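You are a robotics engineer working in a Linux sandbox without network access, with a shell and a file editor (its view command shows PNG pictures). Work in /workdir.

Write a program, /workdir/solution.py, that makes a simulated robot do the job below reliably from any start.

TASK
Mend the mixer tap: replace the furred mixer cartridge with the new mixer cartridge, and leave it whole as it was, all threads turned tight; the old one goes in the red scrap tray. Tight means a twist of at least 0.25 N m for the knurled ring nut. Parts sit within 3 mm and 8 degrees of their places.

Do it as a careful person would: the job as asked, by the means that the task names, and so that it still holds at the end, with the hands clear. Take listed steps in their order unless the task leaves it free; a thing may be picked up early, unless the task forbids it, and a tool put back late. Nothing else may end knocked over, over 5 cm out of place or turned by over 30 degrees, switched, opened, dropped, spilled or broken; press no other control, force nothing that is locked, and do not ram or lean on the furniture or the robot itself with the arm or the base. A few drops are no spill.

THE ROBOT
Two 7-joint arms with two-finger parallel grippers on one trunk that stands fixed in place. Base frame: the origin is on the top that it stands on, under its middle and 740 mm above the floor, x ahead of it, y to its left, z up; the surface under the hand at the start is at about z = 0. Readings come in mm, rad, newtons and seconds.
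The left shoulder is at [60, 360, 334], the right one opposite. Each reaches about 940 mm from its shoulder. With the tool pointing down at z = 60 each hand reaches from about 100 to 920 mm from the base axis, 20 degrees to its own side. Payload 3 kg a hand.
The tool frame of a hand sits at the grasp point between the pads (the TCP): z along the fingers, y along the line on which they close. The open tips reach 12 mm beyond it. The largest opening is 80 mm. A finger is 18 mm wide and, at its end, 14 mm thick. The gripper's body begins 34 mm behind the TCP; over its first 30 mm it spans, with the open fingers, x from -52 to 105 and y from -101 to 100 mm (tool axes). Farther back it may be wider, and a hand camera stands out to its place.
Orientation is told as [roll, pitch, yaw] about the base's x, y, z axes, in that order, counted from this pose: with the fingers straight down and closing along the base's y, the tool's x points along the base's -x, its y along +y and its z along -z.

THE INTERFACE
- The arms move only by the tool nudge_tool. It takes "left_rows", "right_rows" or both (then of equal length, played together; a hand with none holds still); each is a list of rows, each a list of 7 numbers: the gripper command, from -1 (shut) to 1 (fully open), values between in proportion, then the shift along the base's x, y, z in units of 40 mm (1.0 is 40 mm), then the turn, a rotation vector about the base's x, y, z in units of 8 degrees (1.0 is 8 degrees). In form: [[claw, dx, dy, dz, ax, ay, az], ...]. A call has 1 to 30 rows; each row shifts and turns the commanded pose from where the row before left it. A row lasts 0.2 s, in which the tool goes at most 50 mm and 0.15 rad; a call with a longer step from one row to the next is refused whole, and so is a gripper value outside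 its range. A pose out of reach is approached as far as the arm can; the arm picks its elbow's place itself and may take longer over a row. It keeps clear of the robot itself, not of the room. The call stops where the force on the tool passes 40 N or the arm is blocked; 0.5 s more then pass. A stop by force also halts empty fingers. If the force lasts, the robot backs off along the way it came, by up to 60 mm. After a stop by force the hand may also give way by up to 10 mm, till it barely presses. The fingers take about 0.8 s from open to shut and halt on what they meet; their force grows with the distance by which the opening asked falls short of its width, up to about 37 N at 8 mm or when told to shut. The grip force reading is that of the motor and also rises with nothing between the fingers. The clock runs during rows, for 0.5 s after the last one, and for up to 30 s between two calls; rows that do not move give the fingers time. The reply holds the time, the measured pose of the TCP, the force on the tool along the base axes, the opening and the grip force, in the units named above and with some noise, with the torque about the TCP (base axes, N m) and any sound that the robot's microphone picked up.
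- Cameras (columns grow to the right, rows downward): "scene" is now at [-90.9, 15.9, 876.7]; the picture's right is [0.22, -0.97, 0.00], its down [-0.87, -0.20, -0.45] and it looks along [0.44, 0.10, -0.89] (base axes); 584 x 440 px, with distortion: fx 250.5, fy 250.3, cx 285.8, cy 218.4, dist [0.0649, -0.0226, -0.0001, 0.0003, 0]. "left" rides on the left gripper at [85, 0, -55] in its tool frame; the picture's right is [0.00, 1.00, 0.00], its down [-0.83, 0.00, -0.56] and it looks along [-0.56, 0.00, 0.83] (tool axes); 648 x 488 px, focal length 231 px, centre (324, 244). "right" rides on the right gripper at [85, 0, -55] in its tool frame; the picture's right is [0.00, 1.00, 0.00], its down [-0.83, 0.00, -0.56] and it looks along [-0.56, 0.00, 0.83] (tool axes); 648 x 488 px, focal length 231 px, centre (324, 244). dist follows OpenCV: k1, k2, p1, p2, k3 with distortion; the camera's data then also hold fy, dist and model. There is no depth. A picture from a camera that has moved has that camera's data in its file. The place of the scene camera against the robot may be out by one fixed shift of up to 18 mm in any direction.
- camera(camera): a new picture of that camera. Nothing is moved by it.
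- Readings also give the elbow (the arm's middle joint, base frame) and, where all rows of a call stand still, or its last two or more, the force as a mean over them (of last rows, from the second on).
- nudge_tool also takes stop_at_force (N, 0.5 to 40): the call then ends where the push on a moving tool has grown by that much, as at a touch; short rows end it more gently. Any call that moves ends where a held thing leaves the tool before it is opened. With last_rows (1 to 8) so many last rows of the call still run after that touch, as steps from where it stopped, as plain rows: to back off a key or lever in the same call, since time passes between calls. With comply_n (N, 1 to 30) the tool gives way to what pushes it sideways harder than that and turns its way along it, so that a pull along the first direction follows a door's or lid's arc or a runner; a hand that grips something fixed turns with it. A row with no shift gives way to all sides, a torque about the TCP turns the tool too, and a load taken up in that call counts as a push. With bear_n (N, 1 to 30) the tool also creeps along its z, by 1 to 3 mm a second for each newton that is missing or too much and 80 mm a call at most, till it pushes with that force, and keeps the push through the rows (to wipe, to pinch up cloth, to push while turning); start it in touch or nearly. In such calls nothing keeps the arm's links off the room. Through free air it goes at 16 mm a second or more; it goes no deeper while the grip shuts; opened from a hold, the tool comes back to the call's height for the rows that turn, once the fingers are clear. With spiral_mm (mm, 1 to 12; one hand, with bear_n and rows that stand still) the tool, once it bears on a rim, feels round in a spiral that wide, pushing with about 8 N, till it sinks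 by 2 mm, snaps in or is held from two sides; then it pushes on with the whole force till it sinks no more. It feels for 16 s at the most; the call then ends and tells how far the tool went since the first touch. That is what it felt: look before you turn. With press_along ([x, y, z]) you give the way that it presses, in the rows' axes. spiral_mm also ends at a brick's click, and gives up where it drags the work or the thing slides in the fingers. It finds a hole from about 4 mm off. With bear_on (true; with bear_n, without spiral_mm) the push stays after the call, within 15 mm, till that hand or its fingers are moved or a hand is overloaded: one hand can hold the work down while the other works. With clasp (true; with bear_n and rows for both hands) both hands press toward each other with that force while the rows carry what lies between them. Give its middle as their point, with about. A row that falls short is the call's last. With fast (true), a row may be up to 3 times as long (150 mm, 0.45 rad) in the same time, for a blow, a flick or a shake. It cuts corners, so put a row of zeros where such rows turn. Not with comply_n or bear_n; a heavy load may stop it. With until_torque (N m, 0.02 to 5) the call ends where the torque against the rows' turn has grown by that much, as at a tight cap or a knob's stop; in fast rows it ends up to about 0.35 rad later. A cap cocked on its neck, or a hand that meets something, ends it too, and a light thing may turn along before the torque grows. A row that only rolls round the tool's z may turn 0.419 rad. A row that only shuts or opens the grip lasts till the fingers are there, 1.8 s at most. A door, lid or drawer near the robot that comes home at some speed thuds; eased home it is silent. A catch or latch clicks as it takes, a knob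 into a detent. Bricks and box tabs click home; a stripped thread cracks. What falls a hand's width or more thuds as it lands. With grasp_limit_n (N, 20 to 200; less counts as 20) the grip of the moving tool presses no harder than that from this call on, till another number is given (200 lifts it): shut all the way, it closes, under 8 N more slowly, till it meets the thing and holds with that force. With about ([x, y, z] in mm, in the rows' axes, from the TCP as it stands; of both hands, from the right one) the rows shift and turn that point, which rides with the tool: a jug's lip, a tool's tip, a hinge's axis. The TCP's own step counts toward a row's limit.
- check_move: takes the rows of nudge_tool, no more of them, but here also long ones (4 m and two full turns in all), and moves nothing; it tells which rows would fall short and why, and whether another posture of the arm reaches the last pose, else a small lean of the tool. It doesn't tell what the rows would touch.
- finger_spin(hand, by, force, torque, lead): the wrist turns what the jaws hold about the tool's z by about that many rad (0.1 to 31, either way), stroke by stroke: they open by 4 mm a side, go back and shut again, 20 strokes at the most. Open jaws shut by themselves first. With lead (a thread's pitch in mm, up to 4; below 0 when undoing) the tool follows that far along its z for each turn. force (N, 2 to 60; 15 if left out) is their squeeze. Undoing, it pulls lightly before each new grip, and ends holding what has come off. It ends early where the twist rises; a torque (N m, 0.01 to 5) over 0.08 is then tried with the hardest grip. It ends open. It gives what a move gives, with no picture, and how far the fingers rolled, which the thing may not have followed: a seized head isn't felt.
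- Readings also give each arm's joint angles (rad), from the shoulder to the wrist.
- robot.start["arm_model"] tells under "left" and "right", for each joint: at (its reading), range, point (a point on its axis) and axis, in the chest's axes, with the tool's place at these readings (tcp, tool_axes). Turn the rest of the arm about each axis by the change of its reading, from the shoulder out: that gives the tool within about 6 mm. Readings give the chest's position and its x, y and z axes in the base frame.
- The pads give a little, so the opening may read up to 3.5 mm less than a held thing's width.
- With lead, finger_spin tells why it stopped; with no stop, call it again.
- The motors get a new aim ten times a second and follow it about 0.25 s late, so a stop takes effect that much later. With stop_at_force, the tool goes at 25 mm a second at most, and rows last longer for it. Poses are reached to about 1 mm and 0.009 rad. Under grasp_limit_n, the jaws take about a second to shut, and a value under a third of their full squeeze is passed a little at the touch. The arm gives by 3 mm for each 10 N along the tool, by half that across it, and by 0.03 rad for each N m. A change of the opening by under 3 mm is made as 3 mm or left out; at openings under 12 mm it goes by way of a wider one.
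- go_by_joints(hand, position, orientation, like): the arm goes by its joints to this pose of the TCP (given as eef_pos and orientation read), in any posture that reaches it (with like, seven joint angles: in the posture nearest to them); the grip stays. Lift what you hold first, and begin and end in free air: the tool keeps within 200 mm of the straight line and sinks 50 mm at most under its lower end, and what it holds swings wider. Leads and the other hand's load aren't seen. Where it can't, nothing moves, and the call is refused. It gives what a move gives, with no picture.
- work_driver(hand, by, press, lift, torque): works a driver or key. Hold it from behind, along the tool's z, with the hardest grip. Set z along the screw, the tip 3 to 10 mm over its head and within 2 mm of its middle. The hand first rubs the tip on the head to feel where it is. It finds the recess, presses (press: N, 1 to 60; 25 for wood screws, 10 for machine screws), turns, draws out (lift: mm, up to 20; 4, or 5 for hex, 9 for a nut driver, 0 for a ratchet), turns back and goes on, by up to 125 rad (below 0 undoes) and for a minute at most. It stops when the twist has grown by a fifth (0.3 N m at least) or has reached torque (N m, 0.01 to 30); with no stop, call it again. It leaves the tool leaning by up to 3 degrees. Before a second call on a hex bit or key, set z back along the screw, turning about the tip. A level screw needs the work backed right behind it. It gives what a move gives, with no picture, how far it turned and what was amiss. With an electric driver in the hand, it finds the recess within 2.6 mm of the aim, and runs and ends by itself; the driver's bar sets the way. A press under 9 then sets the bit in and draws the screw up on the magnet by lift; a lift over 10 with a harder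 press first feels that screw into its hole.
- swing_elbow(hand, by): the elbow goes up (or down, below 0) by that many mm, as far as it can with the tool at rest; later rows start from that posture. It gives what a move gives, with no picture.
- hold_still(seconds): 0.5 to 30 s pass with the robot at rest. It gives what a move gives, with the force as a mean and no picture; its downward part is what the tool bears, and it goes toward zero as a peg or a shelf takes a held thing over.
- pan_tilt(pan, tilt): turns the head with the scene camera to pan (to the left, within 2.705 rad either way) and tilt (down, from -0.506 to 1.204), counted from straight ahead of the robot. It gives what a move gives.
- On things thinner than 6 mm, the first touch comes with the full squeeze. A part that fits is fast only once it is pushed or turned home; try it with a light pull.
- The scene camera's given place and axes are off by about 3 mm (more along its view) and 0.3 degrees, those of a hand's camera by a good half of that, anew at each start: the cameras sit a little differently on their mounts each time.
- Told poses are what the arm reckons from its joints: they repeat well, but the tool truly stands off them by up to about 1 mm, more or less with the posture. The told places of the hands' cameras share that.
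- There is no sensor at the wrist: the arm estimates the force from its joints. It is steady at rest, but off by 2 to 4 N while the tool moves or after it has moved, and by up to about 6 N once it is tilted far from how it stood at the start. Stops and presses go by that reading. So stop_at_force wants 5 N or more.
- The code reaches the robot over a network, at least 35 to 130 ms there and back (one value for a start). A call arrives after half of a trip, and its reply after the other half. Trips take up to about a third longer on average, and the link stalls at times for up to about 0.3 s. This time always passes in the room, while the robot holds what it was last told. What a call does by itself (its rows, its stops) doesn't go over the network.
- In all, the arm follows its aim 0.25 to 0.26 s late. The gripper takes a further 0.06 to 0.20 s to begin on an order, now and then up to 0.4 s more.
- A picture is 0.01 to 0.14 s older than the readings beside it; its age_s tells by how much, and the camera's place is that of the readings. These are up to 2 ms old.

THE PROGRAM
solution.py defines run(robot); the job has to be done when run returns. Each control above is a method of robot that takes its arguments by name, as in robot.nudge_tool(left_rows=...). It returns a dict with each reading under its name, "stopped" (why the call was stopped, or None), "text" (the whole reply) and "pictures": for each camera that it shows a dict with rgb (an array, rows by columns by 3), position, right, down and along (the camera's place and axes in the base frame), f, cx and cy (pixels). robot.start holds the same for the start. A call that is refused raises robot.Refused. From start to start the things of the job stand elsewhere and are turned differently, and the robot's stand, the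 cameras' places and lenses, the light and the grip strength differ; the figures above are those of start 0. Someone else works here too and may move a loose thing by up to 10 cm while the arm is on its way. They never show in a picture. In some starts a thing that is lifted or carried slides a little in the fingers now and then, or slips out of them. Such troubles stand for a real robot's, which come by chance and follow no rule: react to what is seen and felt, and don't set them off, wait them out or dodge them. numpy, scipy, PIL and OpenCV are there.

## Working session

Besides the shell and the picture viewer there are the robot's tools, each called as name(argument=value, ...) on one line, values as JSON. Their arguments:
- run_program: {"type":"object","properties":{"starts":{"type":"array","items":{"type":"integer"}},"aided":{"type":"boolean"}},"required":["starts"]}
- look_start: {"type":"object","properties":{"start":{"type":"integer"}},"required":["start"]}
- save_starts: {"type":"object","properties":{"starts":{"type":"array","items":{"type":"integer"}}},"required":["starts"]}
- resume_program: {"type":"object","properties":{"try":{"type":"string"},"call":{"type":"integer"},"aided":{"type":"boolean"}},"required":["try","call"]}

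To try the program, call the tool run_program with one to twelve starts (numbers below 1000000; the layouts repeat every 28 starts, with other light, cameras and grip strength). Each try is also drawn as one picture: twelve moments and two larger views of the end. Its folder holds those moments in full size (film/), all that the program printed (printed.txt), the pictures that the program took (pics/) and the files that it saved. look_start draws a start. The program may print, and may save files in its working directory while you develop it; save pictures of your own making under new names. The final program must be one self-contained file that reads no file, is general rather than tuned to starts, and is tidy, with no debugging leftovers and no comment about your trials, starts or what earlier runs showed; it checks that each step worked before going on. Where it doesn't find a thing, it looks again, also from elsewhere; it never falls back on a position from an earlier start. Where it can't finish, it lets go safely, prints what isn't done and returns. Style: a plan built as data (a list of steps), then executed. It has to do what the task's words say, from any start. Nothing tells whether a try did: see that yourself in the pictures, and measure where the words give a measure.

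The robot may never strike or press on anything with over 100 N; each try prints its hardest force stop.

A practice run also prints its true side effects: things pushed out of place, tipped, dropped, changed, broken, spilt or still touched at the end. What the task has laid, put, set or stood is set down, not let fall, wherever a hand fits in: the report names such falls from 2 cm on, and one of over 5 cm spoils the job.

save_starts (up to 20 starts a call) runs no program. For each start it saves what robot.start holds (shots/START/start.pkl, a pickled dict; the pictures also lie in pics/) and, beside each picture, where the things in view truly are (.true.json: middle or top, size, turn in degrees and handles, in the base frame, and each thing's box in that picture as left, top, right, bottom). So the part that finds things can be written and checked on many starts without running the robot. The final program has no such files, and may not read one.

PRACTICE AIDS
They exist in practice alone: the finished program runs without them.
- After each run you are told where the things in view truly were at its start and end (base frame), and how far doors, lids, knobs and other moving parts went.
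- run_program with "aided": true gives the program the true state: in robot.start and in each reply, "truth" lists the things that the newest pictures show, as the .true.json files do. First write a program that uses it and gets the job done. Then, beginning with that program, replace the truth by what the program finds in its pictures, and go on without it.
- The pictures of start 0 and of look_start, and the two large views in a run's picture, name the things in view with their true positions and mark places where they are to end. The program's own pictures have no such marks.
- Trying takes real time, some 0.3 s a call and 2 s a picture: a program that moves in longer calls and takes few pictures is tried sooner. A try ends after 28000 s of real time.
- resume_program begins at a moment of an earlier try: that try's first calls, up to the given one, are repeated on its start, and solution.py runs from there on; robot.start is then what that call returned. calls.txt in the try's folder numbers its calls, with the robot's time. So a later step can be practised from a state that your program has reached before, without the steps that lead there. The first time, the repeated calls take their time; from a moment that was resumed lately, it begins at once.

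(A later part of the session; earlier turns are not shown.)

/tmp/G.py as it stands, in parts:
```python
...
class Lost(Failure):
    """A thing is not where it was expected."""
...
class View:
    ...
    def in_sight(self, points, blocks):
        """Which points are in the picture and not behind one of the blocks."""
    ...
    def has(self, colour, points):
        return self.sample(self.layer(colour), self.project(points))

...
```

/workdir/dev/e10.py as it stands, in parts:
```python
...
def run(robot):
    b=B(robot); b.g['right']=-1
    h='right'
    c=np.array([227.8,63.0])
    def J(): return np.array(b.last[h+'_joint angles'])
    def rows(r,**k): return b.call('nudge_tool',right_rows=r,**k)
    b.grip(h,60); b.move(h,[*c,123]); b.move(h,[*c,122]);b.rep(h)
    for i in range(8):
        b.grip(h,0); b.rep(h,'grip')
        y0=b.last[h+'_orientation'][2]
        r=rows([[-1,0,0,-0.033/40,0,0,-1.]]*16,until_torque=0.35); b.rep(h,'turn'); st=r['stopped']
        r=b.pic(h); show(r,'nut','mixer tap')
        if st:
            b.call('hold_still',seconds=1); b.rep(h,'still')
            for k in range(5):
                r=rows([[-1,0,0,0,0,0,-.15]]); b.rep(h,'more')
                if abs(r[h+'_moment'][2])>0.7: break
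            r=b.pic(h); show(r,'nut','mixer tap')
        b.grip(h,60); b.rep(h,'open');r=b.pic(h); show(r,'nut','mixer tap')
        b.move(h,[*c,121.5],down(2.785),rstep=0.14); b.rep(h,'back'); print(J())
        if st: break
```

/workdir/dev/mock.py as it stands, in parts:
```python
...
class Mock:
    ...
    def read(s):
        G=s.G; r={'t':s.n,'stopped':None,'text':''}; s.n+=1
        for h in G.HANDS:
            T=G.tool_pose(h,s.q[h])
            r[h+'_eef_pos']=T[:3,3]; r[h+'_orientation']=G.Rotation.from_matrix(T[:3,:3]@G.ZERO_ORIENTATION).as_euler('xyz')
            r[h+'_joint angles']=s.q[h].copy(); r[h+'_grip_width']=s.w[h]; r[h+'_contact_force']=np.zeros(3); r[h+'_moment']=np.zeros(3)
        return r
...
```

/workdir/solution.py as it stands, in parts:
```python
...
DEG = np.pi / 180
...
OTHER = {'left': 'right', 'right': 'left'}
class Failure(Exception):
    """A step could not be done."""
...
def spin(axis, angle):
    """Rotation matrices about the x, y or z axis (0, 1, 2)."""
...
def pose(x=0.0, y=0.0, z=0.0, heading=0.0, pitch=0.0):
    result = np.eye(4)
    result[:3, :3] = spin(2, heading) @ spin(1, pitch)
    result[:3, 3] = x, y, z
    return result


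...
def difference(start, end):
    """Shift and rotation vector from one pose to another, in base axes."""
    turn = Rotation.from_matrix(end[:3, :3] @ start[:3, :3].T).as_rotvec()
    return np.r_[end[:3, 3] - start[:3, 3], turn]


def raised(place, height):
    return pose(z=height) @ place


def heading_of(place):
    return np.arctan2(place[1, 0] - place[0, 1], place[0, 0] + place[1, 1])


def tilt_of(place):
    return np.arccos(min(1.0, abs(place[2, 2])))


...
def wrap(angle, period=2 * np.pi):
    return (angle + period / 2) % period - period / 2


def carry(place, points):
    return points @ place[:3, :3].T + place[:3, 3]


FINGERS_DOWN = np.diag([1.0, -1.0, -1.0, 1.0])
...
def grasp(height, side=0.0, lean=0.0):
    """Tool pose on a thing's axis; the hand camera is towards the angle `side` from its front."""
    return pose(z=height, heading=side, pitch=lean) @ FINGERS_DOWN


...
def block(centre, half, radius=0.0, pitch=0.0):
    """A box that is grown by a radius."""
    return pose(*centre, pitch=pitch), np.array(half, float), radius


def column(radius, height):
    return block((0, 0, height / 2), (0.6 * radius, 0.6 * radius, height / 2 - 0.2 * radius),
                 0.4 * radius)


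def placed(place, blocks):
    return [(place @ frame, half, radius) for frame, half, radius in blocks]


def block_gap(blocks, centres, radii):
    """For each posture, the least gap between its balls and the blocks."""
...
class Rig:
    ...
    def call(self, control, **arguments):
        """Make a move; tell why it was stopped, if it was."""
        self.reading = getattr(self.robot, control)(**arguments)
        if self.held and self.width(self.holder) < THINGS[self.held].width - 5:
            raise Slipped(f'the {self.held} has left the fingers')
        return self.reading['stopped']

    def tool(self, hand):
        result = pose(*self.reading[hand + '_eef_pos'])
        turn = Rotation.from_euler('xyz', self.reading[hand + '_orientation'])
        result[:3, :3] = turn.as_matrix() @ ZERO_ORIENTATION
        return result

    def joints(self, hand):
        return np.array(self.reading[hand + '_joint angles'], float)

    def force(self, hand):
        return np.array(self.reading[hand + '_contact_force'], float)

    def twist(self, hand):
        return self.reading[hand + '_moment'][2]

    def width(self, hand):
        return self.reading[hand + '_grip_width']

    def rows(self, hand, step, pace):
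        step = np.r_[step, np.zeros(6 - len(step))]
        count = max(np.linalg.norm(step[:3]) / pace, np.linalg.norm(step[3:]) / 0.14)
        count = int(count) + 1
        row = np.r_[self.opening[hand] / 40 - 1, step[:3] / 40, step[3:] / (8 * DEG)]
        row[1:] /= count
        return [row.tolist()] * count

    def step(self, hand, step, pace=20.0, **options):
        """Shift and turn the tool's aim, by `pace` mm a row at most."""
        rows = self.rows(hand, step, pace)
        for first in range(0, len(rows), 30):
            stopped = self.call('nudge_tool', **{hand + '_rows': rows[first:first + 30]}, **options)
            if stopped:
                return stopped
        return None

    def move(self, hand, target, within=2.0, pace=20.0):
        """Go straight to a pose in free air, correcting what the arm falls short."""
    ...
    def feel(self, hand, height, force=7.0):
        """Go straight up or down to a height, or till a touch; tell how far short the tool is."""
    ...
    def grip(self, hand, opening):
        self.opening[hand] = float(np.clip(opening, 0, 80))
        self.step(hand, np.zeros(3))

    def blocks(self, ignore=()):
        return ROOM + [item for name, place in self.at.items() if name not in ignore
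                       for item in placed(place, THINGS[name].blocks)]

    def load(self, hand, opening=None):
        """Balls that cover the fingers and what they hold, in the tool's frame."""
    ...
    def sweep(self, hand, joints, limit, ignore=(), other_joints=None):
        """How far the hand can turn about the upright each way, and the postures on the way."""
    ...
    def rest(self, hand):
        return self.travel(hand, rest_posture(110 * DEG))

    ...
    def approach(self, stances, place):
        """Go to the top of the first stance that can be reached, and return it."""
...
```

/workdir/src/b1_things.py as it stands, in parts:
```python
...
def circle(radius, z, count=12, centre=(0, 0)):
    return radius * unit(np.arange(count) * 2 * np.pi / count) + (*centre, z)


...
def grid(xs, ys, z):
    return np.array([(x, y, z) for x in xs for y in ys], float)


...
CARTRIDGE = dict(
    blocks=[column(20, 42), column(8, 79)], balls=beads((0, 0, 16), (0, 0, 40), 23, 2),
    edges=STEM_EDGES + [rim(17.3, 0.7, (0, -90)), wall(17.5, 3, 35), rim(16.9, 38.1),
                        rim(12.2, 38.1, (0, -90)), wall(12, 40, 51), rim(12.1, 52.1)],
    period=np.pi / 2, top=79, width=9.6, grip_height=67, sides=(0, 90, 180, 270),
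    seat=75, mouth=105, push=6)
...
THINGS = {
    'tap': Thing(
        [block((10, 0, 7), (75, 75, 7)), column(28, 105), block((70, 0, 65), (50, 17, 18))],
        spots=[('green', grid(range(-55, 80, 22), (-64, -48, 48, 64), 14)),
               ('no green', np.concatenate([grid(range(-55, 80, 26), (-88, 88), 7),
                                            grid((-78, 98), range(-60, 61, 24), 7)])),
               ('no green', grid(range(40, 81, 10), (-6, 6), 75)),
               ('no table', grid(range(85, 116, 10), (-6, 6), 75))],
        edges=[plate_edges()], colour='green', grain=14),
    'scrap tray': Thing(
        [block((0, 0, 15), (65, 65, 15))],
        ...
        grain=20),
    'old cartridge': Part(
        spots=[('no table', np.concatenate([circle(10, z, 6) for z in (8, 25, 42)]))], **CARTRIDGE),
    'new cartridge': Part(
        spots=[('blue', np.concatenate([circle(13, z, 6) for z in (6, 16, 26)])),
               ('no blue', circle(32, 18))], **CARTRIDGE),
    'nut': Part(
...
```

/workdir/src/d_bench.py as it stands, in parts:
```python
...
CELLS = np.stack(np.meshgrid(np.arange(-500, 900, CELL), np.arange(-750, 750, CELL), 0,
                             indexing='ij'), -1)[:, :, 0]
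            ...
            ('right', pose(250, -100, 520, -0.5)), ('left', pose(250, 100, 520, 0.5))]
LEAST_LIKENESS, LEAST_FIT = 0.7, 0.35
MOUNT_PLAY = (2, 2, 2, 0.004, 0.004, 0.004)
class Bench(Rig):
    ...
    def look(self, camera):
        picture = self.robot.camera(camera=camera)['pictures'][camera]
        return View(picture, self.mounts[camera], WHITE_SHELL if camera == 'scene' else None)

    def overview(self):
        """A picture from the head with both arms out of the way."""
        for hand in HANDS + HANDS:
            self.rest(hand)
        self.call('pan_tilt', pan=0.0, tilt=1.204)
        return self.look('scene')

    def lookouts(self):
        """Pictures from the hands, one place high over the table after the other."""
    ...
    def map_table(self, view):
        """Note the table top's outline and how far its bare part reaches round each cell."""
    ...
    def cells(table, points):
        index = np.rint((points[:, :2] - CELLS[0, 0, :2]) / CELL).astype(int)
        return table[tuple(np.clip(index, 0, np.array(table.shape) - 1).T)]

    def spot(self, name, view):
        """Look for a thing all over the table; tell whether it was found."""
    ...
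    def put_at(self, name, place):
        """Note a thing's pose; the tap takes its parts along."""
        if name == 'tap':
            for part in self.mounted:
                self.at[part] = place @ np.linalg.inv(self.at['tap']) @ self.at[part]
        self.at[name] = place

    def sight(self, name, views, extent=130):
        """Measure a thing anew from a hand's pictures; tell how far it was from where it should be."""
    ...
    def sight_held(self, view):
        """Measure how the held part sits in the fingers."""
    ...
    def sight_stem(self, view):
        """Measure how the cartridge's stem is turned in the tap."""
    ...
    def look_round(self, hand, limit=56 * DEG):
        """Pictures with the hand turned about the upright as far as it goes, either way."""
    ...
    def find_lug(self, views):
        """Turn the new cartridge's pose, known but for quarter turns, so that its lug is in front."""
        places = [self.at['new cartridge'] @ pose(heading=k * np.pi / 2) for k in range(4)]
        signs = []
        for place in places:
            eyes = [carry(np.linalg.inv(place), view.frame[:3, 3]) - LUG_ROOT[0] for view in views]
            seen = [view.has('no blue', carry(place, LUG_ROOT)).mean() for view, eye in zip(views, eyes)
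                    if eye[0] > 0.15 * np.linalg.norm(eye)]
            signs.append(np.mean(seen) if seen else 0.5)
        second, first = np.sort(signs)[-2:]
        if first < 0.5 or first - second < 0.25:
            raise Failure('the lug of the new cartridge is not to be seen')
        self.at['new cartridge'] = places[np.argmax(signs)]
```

```bash
cd /workdir && python3 - <<'E'
p='src/b1_things.py'; s=open(p).read()
s=s.replace("""        spots=[('green', grid(range(-55, 80, 22), (-64, -48, 48, 64), 14)),
""","""        spots=[('green', grid(range(-55, 80, 22), (-64, -48), 14)),
               ('green', grid(range(-55, 80, 22), (48, 64), 14)),
""")
s=s.replace("""        spots=[('blue', np.concatenate([circle(13, z, 6) for z in (6, 16, 26)])),
               ('no blue', circle(32, 18))], **CARTRIDGE),""","""        spots=[('blue', np.concatenate([circle(11, z, 6) for z in (5, 12, 19)])),
               ('no blue', circle(32, 18)), ('no blue', circle(3, 74))], **CARTRIDGE),""")
open(p,'w').write(s)
p='src/d_bench.py'; s=open(p).read()
s=s.replace("LEAST_LIKENESS, LEAST_FIT = 0.7, 0.35","LEAST_LIKENESS, LEAST_FIT = 0.66, 0.35")
open(p,'w').write(s)
E
cat > src/e_job.py <<'E'


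# ------------------------------------------------------------------------------- handling

HOVER = 215.0  # the tool's height over the tap
RISE = 130.0  # how far the tool goes straight up from the table
STACK = ('old cartridge', 'nut', 'shroud', 'ring', 'lever')
PITCH, THREAD_LENGTH = 1.5, 4.8
TURNING_HEIGHT = 122.5  # the fingers have the nut and the palm is clear of the stem
TIGHT = 0.42  # N m


def grasps(part, hands=HANDS, leans=(0,)):
    """The ways to take a part, as options for a stance."""
    return [(hand, grasp(part.grip_height + abs(lean) / 15, side * DEG, lean * DEG), -abs(lean))
            for hand in hands for side in part.sides for lean in leans]


def turns_of(hold, period):
    """The same hold on a thing that is turned by all multiples of a period."""
    return [pose(heading=angle) @ hold for angle in np.arange(0, 2 * np.pi - 0.01, period)]


class Fitter(Bench):
    """Taking parts and putting them down or on."""

    def __init__(self, robot):
        super().__init__(robot)
        self.hand = None  # the hand that works on the tap

    def tap_and_parts(self):
        return ('tap', *self.mounted)

    def seat(self, name):
        """Where a part belongs on the tap: those with a square hole follow the stem."""
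        place = self.at['tap'] @ pose(z=THINGS[name].seat)
        if name in ('ring', 'lever'):
            place[:3, :3] = spin(2, heading_of(self.at[self.mounted[0]]))
        return place

    def tap_stances(self, place, options):
        rise = HOVER - (place @ options[0][1])[2, 3]
        return self.stances(place, options, rise, self.tap_and_parts())

    def hover(self, name, place, stances):
        """Get over a thing and measure it, again if it has been moved; both are given as functions."""
        for _ in range(4):
            stance = self.approach(stances(), place())
            view = self.look(stance.hand)
            if self.held:
                self.sight_held(view)
            if self.sight(name, [view]) < 20:
                return stance, view
        raise Failure(f'the {name} does not stay in place')

    def line_up(self, hand, name, target, clear):
        """Bring the tool exactly over a target, given as a function, after a last look at a thing."""
        self.move(hand, raised(target(), max(clear, self.tool(hand)[2, 3] - target()[2, 3])))
        if self.feel(hand, target()[2, 3] + clear, 9) > 3:
            raise Failure(f'something is in the way over the {name}')
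        view = self.look(hand)
        if self.held:
            self.sight_held(view)
        if self.sight(name, [view], 0) > 6:
            raise Failure(f'the {name} has been moved')
        self.move(hand, raised(target(), clear), 0.25)

    def rise(self, hand, height):
        self.move(hand, raised(self.tool(hand), max(0, height - self.tool(hand)[2, 3])), 4)

    def take(self, name, stance):
        """Come down on a part, grip it and draw it straight up."""
        hand, part, on_tap = stance.hand, THINGS[name], name in self.mounted
        self.opening[hand] = min(80, part.width + 24)
        self.line_up(hand, 'tap' if on_tap else name, lambda: self.at[name] @ stance.hold,
                     part.top - part.grip_height + 20)
        if self.feel(hand, (self.at[name] @ stance.hold)[2, 3], 9) > 2.5:
            raise Failure(f'the fingers do not get down beside the {name}')
        self.shut_on(hand, name)
        self.hold(hand, name)
        top = self.tool(hand)[2, 3] + stance.rise
        if self.step(hand, (0, 0, 40 if on_tap else 15), 4):
            raise Failure(f'the {name} does not come away')
        self.rise(hand, top)

    def shut_on(self, hand, name):
        self.grip(hand, 0)
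        if abs(self.width(hand) - THINGS[name].width) > 2.5:
            raise Failure(f'the fingers have missed the {name}')

    def hold(self, hand, name):
        self.held, self.holder = name, hand
        self.in_hand = np.linalg.inv(self.tool(hand)) @ self.at.pop(name)
        self.in_hand[1, 3] = 0
        if name in self.mounted:
            self.mounted.remove(name)

    def let_go(self, place):
        name, self.held = self.held, None
        self.at[name] = place
        self.grip(self.holder, THINGS[name].width + 24)

    def pick_up(self, name, options):
        opening = min(80, THINGS[name].width + 24)
        stance, _ = self.hover(name, lambda: self.at[name],
                               lambda: self.stances(self.at[name], options, RISE, [name], opening))
        self.take(name, stance)

    def carrying(self, period):
        """The present hold on the held part, with the part turned by all multiples of a period."""
        holds = turns_of(np.linalg.inv(self.in_hand), period)
        return [(self.holder, hold, 5.0 * (k == 0)) for k, hold in enumerate(holds)]

    def set_down(self, place):
        """Lower the held part, with the hand over its place, till it stands; let go and rise."""
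        hand, top = self.holder, self.tool(self.holder)[2, 3]
        target = place @ np.linalg.inv(self.in_hand)
        self.move(hand, raised(target, 45))
        if abs(self.feel(hand, target[2, 3] - 7) - 7) > 5:
            raise Failure(f'the {self.held} does not come to stand where it should')
        self.let_go(place)
        self.rise(hand, top)

    def free_spots(self, also=lambda place: True):
        """Places on the bare table for the held part, best first, each with its stances."""
        part, points = THINGS[self.held], CELLS[::2, ::2].reshape(-1, 3)
        scrap = placed(self.at['scrap tray'], [column(20, 85)])
        gap = block_gap(self.blocks() + scrap, points[:, None] + (0, 0, 15), np.zeros(1))
        room = np.minimum(self.cells(self.bare, points), gap)
        cost = np.linalg.norm(points - self.at['tap'][:3, 3], axis=1) / 10 - np.minimum(room, 85)
        balls, tried, found = np.array(part.balls), np.zeros(len(points), bool), []
        for k in np.argsort(cost):
            if len(found) == 6:
                break
            if tried[k] or room[k] < 48:
                continue
            tried |= np.linalg.norm(points - points[k], axis=1) < 35
            place = pose(*points[k])
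            options = [option for option in self.carrying(30 * DEG) if (
                self.cells(self.bare, carry(place @ option[1] @ self.in_hand, balls[:, :3]))
                > balls[:, 3] + 15).all()]
            for stance in self.stances(place, options, RISE, (), min(80, part.width + 24), 2):
                if also(place @ stance.hold @ self.in_hand):
                    found.append((cost[k] - stance.merit, place, stance))
                    break
        return [item[1:] for item in sorted(found, key=lambda item: item[0])]

    def park(self, also=lambda place: True):
        """Stand the held part on a bare spot of the table."""
        for place, stance in self.free_spots(also):
            place = place @ stance.hold @ self.in_hand
            self.approach([stance], pose(*place[:3, 3]))
            view = self.look(self.holder)
            self.sight_held(view)
            around = carry(place, np.concatenate([circle(r, 0, 24) for r in (10, 25, 40)]))
            seen = view.in_sight(around, placed(self.tool(self.holder), [
                block(ball[:3], (0, 0, 0), ball[3]) for ball in self.load(self.holder)]))
            if (view.has('no table', around[seen]) > 0.5).sum() < 12:
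                return self.set_down(place)
        raise Failure(f'there is no room on the table for the {self.held}')

    def press(self, hand, force):
        """Push down till the force is reached, giving way to what pushes sideways."""
        for _ in range(25):
            felt = self.force(hand)
            if felt[2] >= force:
                return
            self.step(hand, (*np.clip(0.1 * felt[:2], -0.8, 0.8), -np.clip((force - felt[2]) / 5, 0.6, 1.5)))

    def height_held(self):
        return (self.tool(self.holder) @ self.in_hand)[2, 3]

    def put_on(self, name):
        """Bring the held part over the tap, lower it on and push it home; tell where it then is."""
        part, hand = THINGS[name], self.holder
        period = {'new cartridge': 2 * np.pi}.get(name, part.period or 20 * DEG)
        home = part.seat + THREAD_LENGTH * (name == 'nut')
        stance, view = self.hover('tap', lambda: self.seat(name),
                                  lambda: self.tap_stances(self.seat(name), self.carrying(period)))
        if name in ('ring', 'lever'):
            self.sight_stem(view)
        turn = round(heading_of(stance.hold @ self.in_hand) / period) * period

        def target():
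            return self.seat(name) @ pose(heading=turn) @ np.linalg.inv(self.in_hand)

        self.line_up(hand, 'tap', target, part.mouth - part.seat + 5)
        bottom = target()[2, 3] + home - part.seat - 3
        self.feel(hand, bottom)
        self.press(hand, part.push)
        if self.height_held() > home + 3.5:
            raise Failure(f'the {name} does not go on')
        return self.seat(name) @ pose(z=home - part.seat, heading=turn)


# ----------------------------------------------------------------------------------- steps

class Job(Fitter):
    """The steps of the plan. Each starts from what is already done, so it can be tried again."""

    def survey(self):
        if not self.at:
            up = self.rows('left', (0, 0, 200), 25)
            self.call('nudge_tool', left_rows=up, right_rows=up)
        view = self.overview()
        self.map_table(view)
        missing = [name for name in ('tap', 'scrap tray', 'new cartridge', 'leaflet')
                   if not self.spot(name, view)]
        for view in self.lookouts() if missing else ():
            missing = [name for name in missing if not self.spot(name, view)]
            if not missing:
                break
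        for name in set(missing) - {'leaflet'}:
            raise Lost(name)
        self.mounted = list(STACK)
        self.at.update({name: self.at['tap'] @ pose(z=THINGS[name].seat) for name in STACK})

    def measure_tap(self):
        """Choose the hand for the tap, and gauge its camera on the tap's plate."""
        rough, lever = self.at['tap'], THINGS['lever']
        stance, view = self.hover('tap', lambda: self.at['tap'], lambda: self.tap_stances(
            self.at['tap'], [(hand, grasp(TURNING_HEIGHT, side * DEG), 0)
                             for hand in HANDS for side in range(0, 360, 20)]))
        hand = stance.hand
        views = self.look_round(hand)
        # The plate is square; only the lever tells where the tap stands on it.
        places = [self.at['tap'] @ pose(10, heading=k * np.pi / 2) @ pose(-10) for k in range(4)]
        fits = [fit_edges(views, lever.edges, raised(place, lever.seat), (2, 2, 2, 0, 0.05, 0.1))[2]
                for place in places]
        self.put_at('tap', places[np.argmax(fits)])
        self.move(hand, raised(self.tool(hand), 70))
        views += self.look_round(hand)
        place, correction, quality = fit_edges(
            views, THINGS['tap'].edges, self.at['tap'], (5, 5, 0, 0, 0, 0.1), (7, 4, 2, 1.5), 'green',
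            MOUNT_PLAY)
        if quality < LEAST_FIT or max(fits) < LEAST_FIT:
            raise Failure('the tap could not be measured')
        self.put_at('tap', place)
        self.hand, self.mounts[hand] = hand, self.mounts[hand] @ correction

    def take_off(self, name):
        options = grasps(THINGS[name], [self.hand])
        stance, view = self.hover('tap', lambda: self.at[name],
                                  lambda: self.tap_stances(self.at[name], options))
        self.take(name, stance)

    def lay_aside(self, name):
        if name in self.mounted:
            self.unscrew() if name == 'nut' else self.take_off(name)
        if self.held:
            self.park()

    def scrap(self, name):
        if name in self.mounted:
            self.take_off(name)
        elif not self.held:
            self.pick_up(name, grasps(THINGS[name]))

        def middle():
            return pose(*self.at['scrap tray'][:2, 3], 4)

        stance, _ = self.hover('scrap tray', middle, lambda: self.stances(
            middle(), self.carrying(30 * DEG), RISE - 20, ['scrap tray'], 40))
        self.set_down(middle() @ stance.hold @ self.in_hand)

    def fetch_cartridge(self, name):
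        """Take the new cartridge with a hold that lets the tap's hand put it in lug first."""
        part, leans = THINGS[name], (0, -15, 15, -30, 30)
        while True:
            stance, _ = self.hover(name, lambda: self.at[name], lambda: self.stances(
                self.at[name], grasps(part, HANDS, leans), RISE - 30, [name], 40))
            views = self.look_round(stance.hand, 40 * DEG)
            self.sight(name, views, 0)
            self.find_lug(views)
            fitting = [(stance.hand, stance.hold, stance.merit) for stance in self.stances(
                self.seat(name), grasps(part, [self.hand], leans), HOVER - 142, self.tap_and_parts(), 40, 20)]

            def fits(place):
                return self.stances(place, fitting, RISE, [name], 40, 1)

            if fits(self.at[name]):
                return self.pick_up(name, fitting)
            self.pick_up(name, grasps(part, HANDS, leans))
            self.park(fits)

    def install(self, name):
        part = THINGS[name]
        if not self.held and name == 'new cartridge':
            self.fetch_cartridge(name)
        elif not self.held:
            options = [(hand, hold, stance.merit / 2) for hand, hold, _ in grasps(part, [self.hand])
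                       for stance in self.tap_stances(self.seat(name), [
                           (hand, turned, 0) for turned in turns_of(hold, part.period or np.pi / 2)])[:1]]
            self.pick_up(name, options)
        place = self.put_on(name)
        self.let_go(place)
        self.mounted.append(name)
        self.rise(self.hand, HOVER - 25)
        self.sight('tap', [view := self.look(self.hand)], 0)
        seen, _, quality = fit_edges([view], part.edges, self.at[name], (1, 1, 5, 0, 0, 0.1))
        self.rise(self.hand, HOVER)

    def strokes(self, direction):
        """Get the open fingers round the nut, at the start of a stroke; tell how long strokes may be."""
        hand, nut = self.hand, THINGS['nut']
        options = [(hand, grasp(TURNING_HEIGHT, side * DEG), 0) for side in range(0, 360, 15)]

        def stances():
            found = self.tap_stances(self.at['tap'], options)
            for stance in found:
                ends, passed = self.sweep(hand, stance.line[0], 64 * DEG, self.tap_and_parts())
                stance.merit += (ends[1] - ends[0]) / DEG
                stance.line = np.vstack([passed, stance.line])
            return sorted(found, key=lambda stance: -stance.merit)

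        stance, _ = self.hover('tap', lambda: self.at['tap'], stances)
        self.opening[hand] = nut.width + 18
        self.line_up(hand, 'tap', lambda: self.at['tap'] @ stance.hold, 22)
        if self.feel(hand, TURNING_HEIGHT, 9) > 2.5:
            raise Failure('the fingers do not get down beside the nut')
        planned = self.joints(hand)
        ends = self.sweep(hand, planned, 64 * DEG, self.tap_and_parts(), self.joints(OTHER[hand]))[0]
        if ends[1] - ends[0] < 30 * DEG:
            raise Failure('there is no room to turn the nut')
        for _ in range(4):
            self.move(hand, self.at['tap'] @ pose(heading=ends[direction < 0]) @ stance.hold, 0.3)
            self.shut_on(hand, 'nut')
            yield ends[1] - ends[0]
            self.grip(hand, nut.width + 18)
        self.move(hand, self.at['tap'] @ stance.hold)
        self.rise(hand, HOVER)

    def turn_nut(self, angle, **options):
        return self.step(self.hand, (0, 0, PITCH * angle / (2 * np.pi), 0, 0, angle), **options)

    def unscrew(self):
        hand, turned = self.hand, 0.0
        while turned < 12 * np.pi:
            for stroke in self.strokes(1):
                if self.turn_nut(stroke):
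                    raise Failure('the nut does not turn')
                turned += stroke
                height = min(self.at['nut'][2, 3] + PITCH * stroke / (2 * np.pi),
                             THINGS['nut'].seat + THREAD_LENGTH)
                self.at['nut'] = self.at['tap'] @ pose(z=height)
                if height > THINGS['nut'].seat + THREAD_LENGTH - 1:
                    in_hand = np.linalg.inv(self.tool(hand)) @ self.at['nut']
                    if self.feel(hand, self.tool(hand)[2, 3] + 10, 8) < 3:
                        self.at['nut'] = self.tool(hand) @ in_hand
                        self.hold(hand, 'nut')
                        self.step(hand, (0, 0, 35), 4)
                        return self.rise(hand, HOVER)
        raise Failure('the nut does not come off')

    def tighten(self):
        hand, turned = self.hand, 0.0
        while turned < 10 * np.pi:
            for stroke in self.strokes(-1):
                self.call('hold_still', seconds=0.5)
                slack, start = self.twist(hand), self.tool(hand)
                if self.turn_nut(16 * DEG - stroke, until_torque=0.3):
                    for _ in range(13):
                        if self.twist(hand) - slack > TIGHT:
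                            break
                        self.turn_nut(-1.2 * DEG)
                    loaded = self.twist(hand)
                    self.grip(hand, THINGS['nut'].width + 18)
                    if loaded - self.twist(hand) > TIGHT - 0.08:
                        self.at['nut'] = self.seat('nut')
                        self.put_at('new cartridge', self.seat('new cartridge') @ pose(heading=-4 * DEG))
                        return self.rise(hand, HOVER)
                turned -= difference(start, self.tool(hand))[5]
        raise Failure('the nut does not get tight')

    def withdraw(self):
        for hand in HANDS:
            self.rest(hand)


PLAN = [
    ('find the things on the table', Job.survey),
    ('measure the tap', Job.measure_tap),
    ('take the lever off', Job.lay_aside, 'lever'),
    ('take the stop ring off', Job.lay_aside, 'ring'),
    ('take the shroud off', Job.lay_aside, 'shroud'),
    ('unscrew the ring nut', Job.lay_aside, 'nut'),
    ('put the furred cartridge in the scrap tray', Job.scrap, 'old cartridge'),
    ('put the new cartridge in', Job.install, 'new cartridge'),
    ('put the ring nut on', Job.install, 'nut'),
    ('tighten the ring nut', Job.tighten),
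    ('put the shroud on', Job.install, 'shroud'),
    ('put the stop ring on', Job.install, 'ring'),
    ('put the lever on', Job.install, 'lever'),
    ('take the hands away', Job.withdraw),
]


def run(robot):
    job = Job(robot)
    for number, (words, action, *arguments) in enumerate(PLAN):
        try:
            action(job, *arguments)
        except Failure as trouble:
            print(f'Could not {words}: {trouble}.')
            job.overview()
            return
E
cat > dev/z_debug.py <<'E'


# ======================================================================== development logging
import time as _time, pickle as _pickle, traceback as _tb, sys as _sys
np.set_printoptions(precision=2, suppress=True, linewidth=220)
_log = open('log.txt', 'w')
_S = {'truth': {}, 'n': 0, 'job': None}
_NAMES = {'mixer tap': ('tap', 27.5), 'tap lever': ('lever', 28), 'chrome shroud': ('shroud', 0), 'stop ring': ('ring', 0), 'knurled ring nut': ('nut', 0),
          'new mixer cartridge': ('new cartridge', 1.5), 'furred mixer cartridge': ('old cartridge', 1.5), 'red scrap tray': ('scrap tray', 0), 'leaflet': ('leaflet', 0), 'grey spares tray': ('grey tray', 0)}
def _L(*a): print(*a, file=_log, flush=True)
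def _P(p): return f'[{p[0,3]:.1f} {p[1,3]:.1f} {p[2,3]:.1f} h{heading_of(p)/DEG:.1f} t{tilt_of(p)/DEG:.1f}]'
def _vs(name, p):
    t = _S['truth'].get(name)
    if t is None: return ''
    per = THINGS[name].period
    return f'ERR {name}: {p[0,3]-t[0]:.1f} {p[1,3]-t[1]:.1f} {p[2,3]-t[2]:.1f} {wrap(heading_of(p)-t[3], per)/DEG if per else 0:.1f} tilt {t[4]}'
class _Robot:
    def __init__(s, r): s.r = r; s.start = r.start; s.Refused = r.Refused
    def __getattr__(s, name):
        def f(**k):
            _S['n'] += 1
            try: r = getattr(s.r, name)(**k)
            except s.r.Refused as e:
                _L(f'#{_S["n"]} {name} REFUSED {e}'); raise
            if name == 'camera':
                _S['truth'] = {}
                for t in r.get('truth', []):
                    if t['name'] in _NAMES:
                        n, off = _NAMES[t['name']]; a = (t['yaw'] - 90) * DEG; c = t.get('centre') or t['top']
                        z = t['foot_top_z'][0] if 'foot_top_z' in t else 0
                        if n == 'lever' and t.get('tilt', 0) < 6: z = c[2] - 18 + 0.5 * t.get('tilt', 0)
                        _S['truth'][n] = (c[0] - off * np.cos(a), c[1] - off * np.sin(a), z, a, t.get('tilt', 0))
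                _L(f'#{_S["n"]} PIC {k["camera"]}', ' '.join(f'{n[:5]}({t[0]:.0f},{t[1]:.0f},{t[2]:.0f},h{t[3]/DEG:.0f},t{t[4]})' for n, t in _S['truth'].items()))
                j = _S['job']
                _S.setdefault('pics', []).append(dict(n=_S['n'], cam=k['camera'], truth=r.get('truth'), at=dict(j.at), held=j.held, in_hand=None if j.in_hand is None else j.in_hand.copy(), mounted=list(j.mounted),
                    mount=j.mounts[k['camera']], tool=j.tool(k['camera']) if k['camera'] != 'scene' else None))
                _pickle.dump(_S['pics'], open('pics.pkl', 'wb'))
                return r
            h = k.get('hand') or ('left' if 'left_rows' in k else 'right' if 'right_rows' in k else _S['job'].hand or 'right')
            what = ''
            if h + '_rows' in k:
                R = np.array(k[h + '_rows']); what = f'g{(R[-1,0]+1)*40:.0f} d{R[:,1:4].sum(0)*40} r{R[:,4:].sum(0)*8} n{len(R)} ' + ' '.join(f'{a}={b}' for a, b in k.items() if 'rows' not in a)
            heard = [l for l in r['text'].split('\n') if l.startswith('heard')]
            _L(f'#{_S["n"]} {name[:5]} {h[0]} {what} -> t{r["t"]} p{np.array(r[h+"_eef_pos"])} o{np.array(r[h+"_orientation"])/DEG} F{np.array(r[h+"_contact_force"])} M{r[h+"_moment"][2]} w{r[h+"_grip_width"]}',
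               f'q{np.array(r[h+"_joint angles"])}' if name == 'go_by_joints' else '', *heard, ('STOP ' + r['stopped'][:260]) if r['stopped'] else '')
            return r
        return f
def _wrap(cls, name, after=None, before=True):
    old = getattr(cls, name)
    def new(self, *a, **k):
        if before: _L(f'>> {name}', *[x for x in a if isinstance(x, str)])
        t = _time.process_time(); r = old(self, *a, **k)
        if after: _L('   ', name, after(self, r, *a), f'{_time.process_time()-t:.1f}s')
        return r
    setattr(cls, name, new)
_fit, _search = fit_edges, search
def fit_edges(views, edges, place, *a, **k):
    r = _fit(views, edges, place, *a, **k); _L(f'      fit {_P(place)} -> {_P(r[0])} q{r[2]:.2f}', difference(np.eye(4), r[1]) * (1, 1, 1, 57, 57, 57) if not np.allclose(r[1], np.eye(4)) else ''); return r
def search(*a, **k):
    r = _search(*a, **k); _L(f'      search {_P(r[0])} s{r[1]:.2f}'); return r
_wrap(Bench, 'sight', lambda s, r, n, *a: f'{_P(s.at[n])} moved {r:.1f} {_vs(n, s.at[n])}', False)
_wrap(Bench, 'sight_held', lambda s, r, *a: f'in hand {s.in_hand[:3,3]} {_vs(s.held, s.tool(s.holder) @ s.in_hand)}', False)
_wrap(Bench, 'sight_stem', lambda s, r, *a: 'STEM ' + _vs(s.mounted[0], s.at[s.mounted[0]]), False)
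_wrap(Rig, 'approach', lambda s, r, *a: f'{r.hand} side {heading_of(r.hold @ FINGERS_DOWN)/DEG:.0f} lean {tilt_of(r.hold)/DEG:.0f} merit {r.merit:.0f} at {_P(a[1])}', False)
for _n in ('take', 'set_down', 'park', 'put_on', 'pick_up'): _wrap(Fitter, _n)
def _step(words, action):
    def f(job, *a):
        _S['job'] = job; _L('=====', words)
        try: return action(job, *a)
        except Exception as e:
            _L('FAILED', repr(e), *_tb.format_tb(e.__traceback__)[-4:]); raise
    return f
PLAN[:] = [(w, _step(w, a), *r) for w, a, *r in PLAN]
_run = run
def run(robot): _run(_Robot(robot))
E
cat > build.sh <<'E'
#!/bin/sh
cd /workdir; cat src/*.py > solution.py; [ "$1" = final ] || cat dev/z_debug.py >> solution.py
python3 -m py_compile solution.py && wc -l solution.py
E
chmod +x build.sh; ./build.sh; python3 -c "import pyflakes" 2>&1
```

```text
1585 solution.py
Traceback (most recent call last):
  File "<string>", line 1, in <module>
    import pyflakes
ModuleNotFoundError: No module named 'pyflakes'
```

run_program(starts=[9,0], aided=true)

```text
start 9: the program ran to its end; ended at 386 s after 210 calls; force stops 0; side effects: mixer worn is still touched; picture: runs/022_start9/film.png
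truly, at the start (base frame, mm): mixer tap middle [202.0, 72.0, 53.0], turned -109.0 degrees; new mixer cartridge middle [259.0, 291.0, 44.0], turned -79.0 degrees; tap lever middle [201.0, 73.0, 150.0], turned -109.0 degrees; chrome shroud middle [228.0, 64.0, 109.0], turned -109.0 degrees; red scrap tray top [268.0, -136.0, 4.0], turned -94.0 degrees; leaflet middle [467.0, 129.0, 133.0], turned -93.0 degrees; grey spares tray middle [261.0, 291.0, 6.0], turned -79.0 degrees
truly, at the end (base frame, mm): mixer tap middle [202.0, 72.0, 53.0], turned -109.0 degrees; new mixer cartridge middle [259.0, 291.0, 44.0], turned -79.0 degrees; stop ring middle [640.0, -190.0, 5.0], turned -60.0 degrees; tap lever middle [468.0, -230.0, 18.0], turned 91.0 degrees; knurled ring nut middle [661.0, -290.0, 9.0], turned -136.0 degrees; chrome shroud middle [541.0, -330.0, 16.0], turned -120.0 degrees; furred mixer cartridge middle [-49.0, -663.0, 752.0], turned 116.0 degrees; red scrap tray top [268.0, -136.0, 4.0], turned -94.0 degrees
Could not put the furred cartridge in the scrap tray: no arm can get there.

start 0: the program ran to its end; ended at 408 s after 239 calls; force stops 0; side effects: none; picture: runs/022_start0/film.png
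truly, at the start (base frame, mm): mixer tap middle [133.0, 153.0, 53.0], turned -75.0 degrees; tap lever middle [133.0, 153.0, 150.0], turned -75.0 degrees; chrome shroud middle [160.0, 160.0, 109.0], turned -75.0 degrees; red scrap tray top [223.0, -54.0, 4.0], turned -92.0 degrees; leaflet middle [451.0, 178.0, 133.0], turned -85.0 degrees; red scrap tray middle [223.0, -54.0, 15.0], turned -92.0 degrees; grey spares tray middle [211.0, 414.0, 6.0], turned -89.0 degrees
truly, at the end (base frame, mm): mixer tap middle [134.0, 153.0, 53.0], turned -75.0 degrees; new mixer cartridge middle [210.0, 414.0, 44.0], turned -89.0 degrees; stop ring middle [421.0, -170.0, 5.0], turned -60.0 degrees; tap lever middle [256.0, 304.0, 18.0], turned -122.0 degrees; knurled ring nut middle [640.0, -108.0, 9.0], turned 13.0 degrees; chrome shroud middle [520.0, -170.0, 16.0], turned 90.0 degrees; furred mixer cartridge middle [214.0, -63.0, 44.0], turned 90.0 degrees; red scrap tray top [223.0, -54.0, 4.0], turned -92.0 degrees
Could not put the new cartridge in: the lug of the new cartridge is not to be seen.
```

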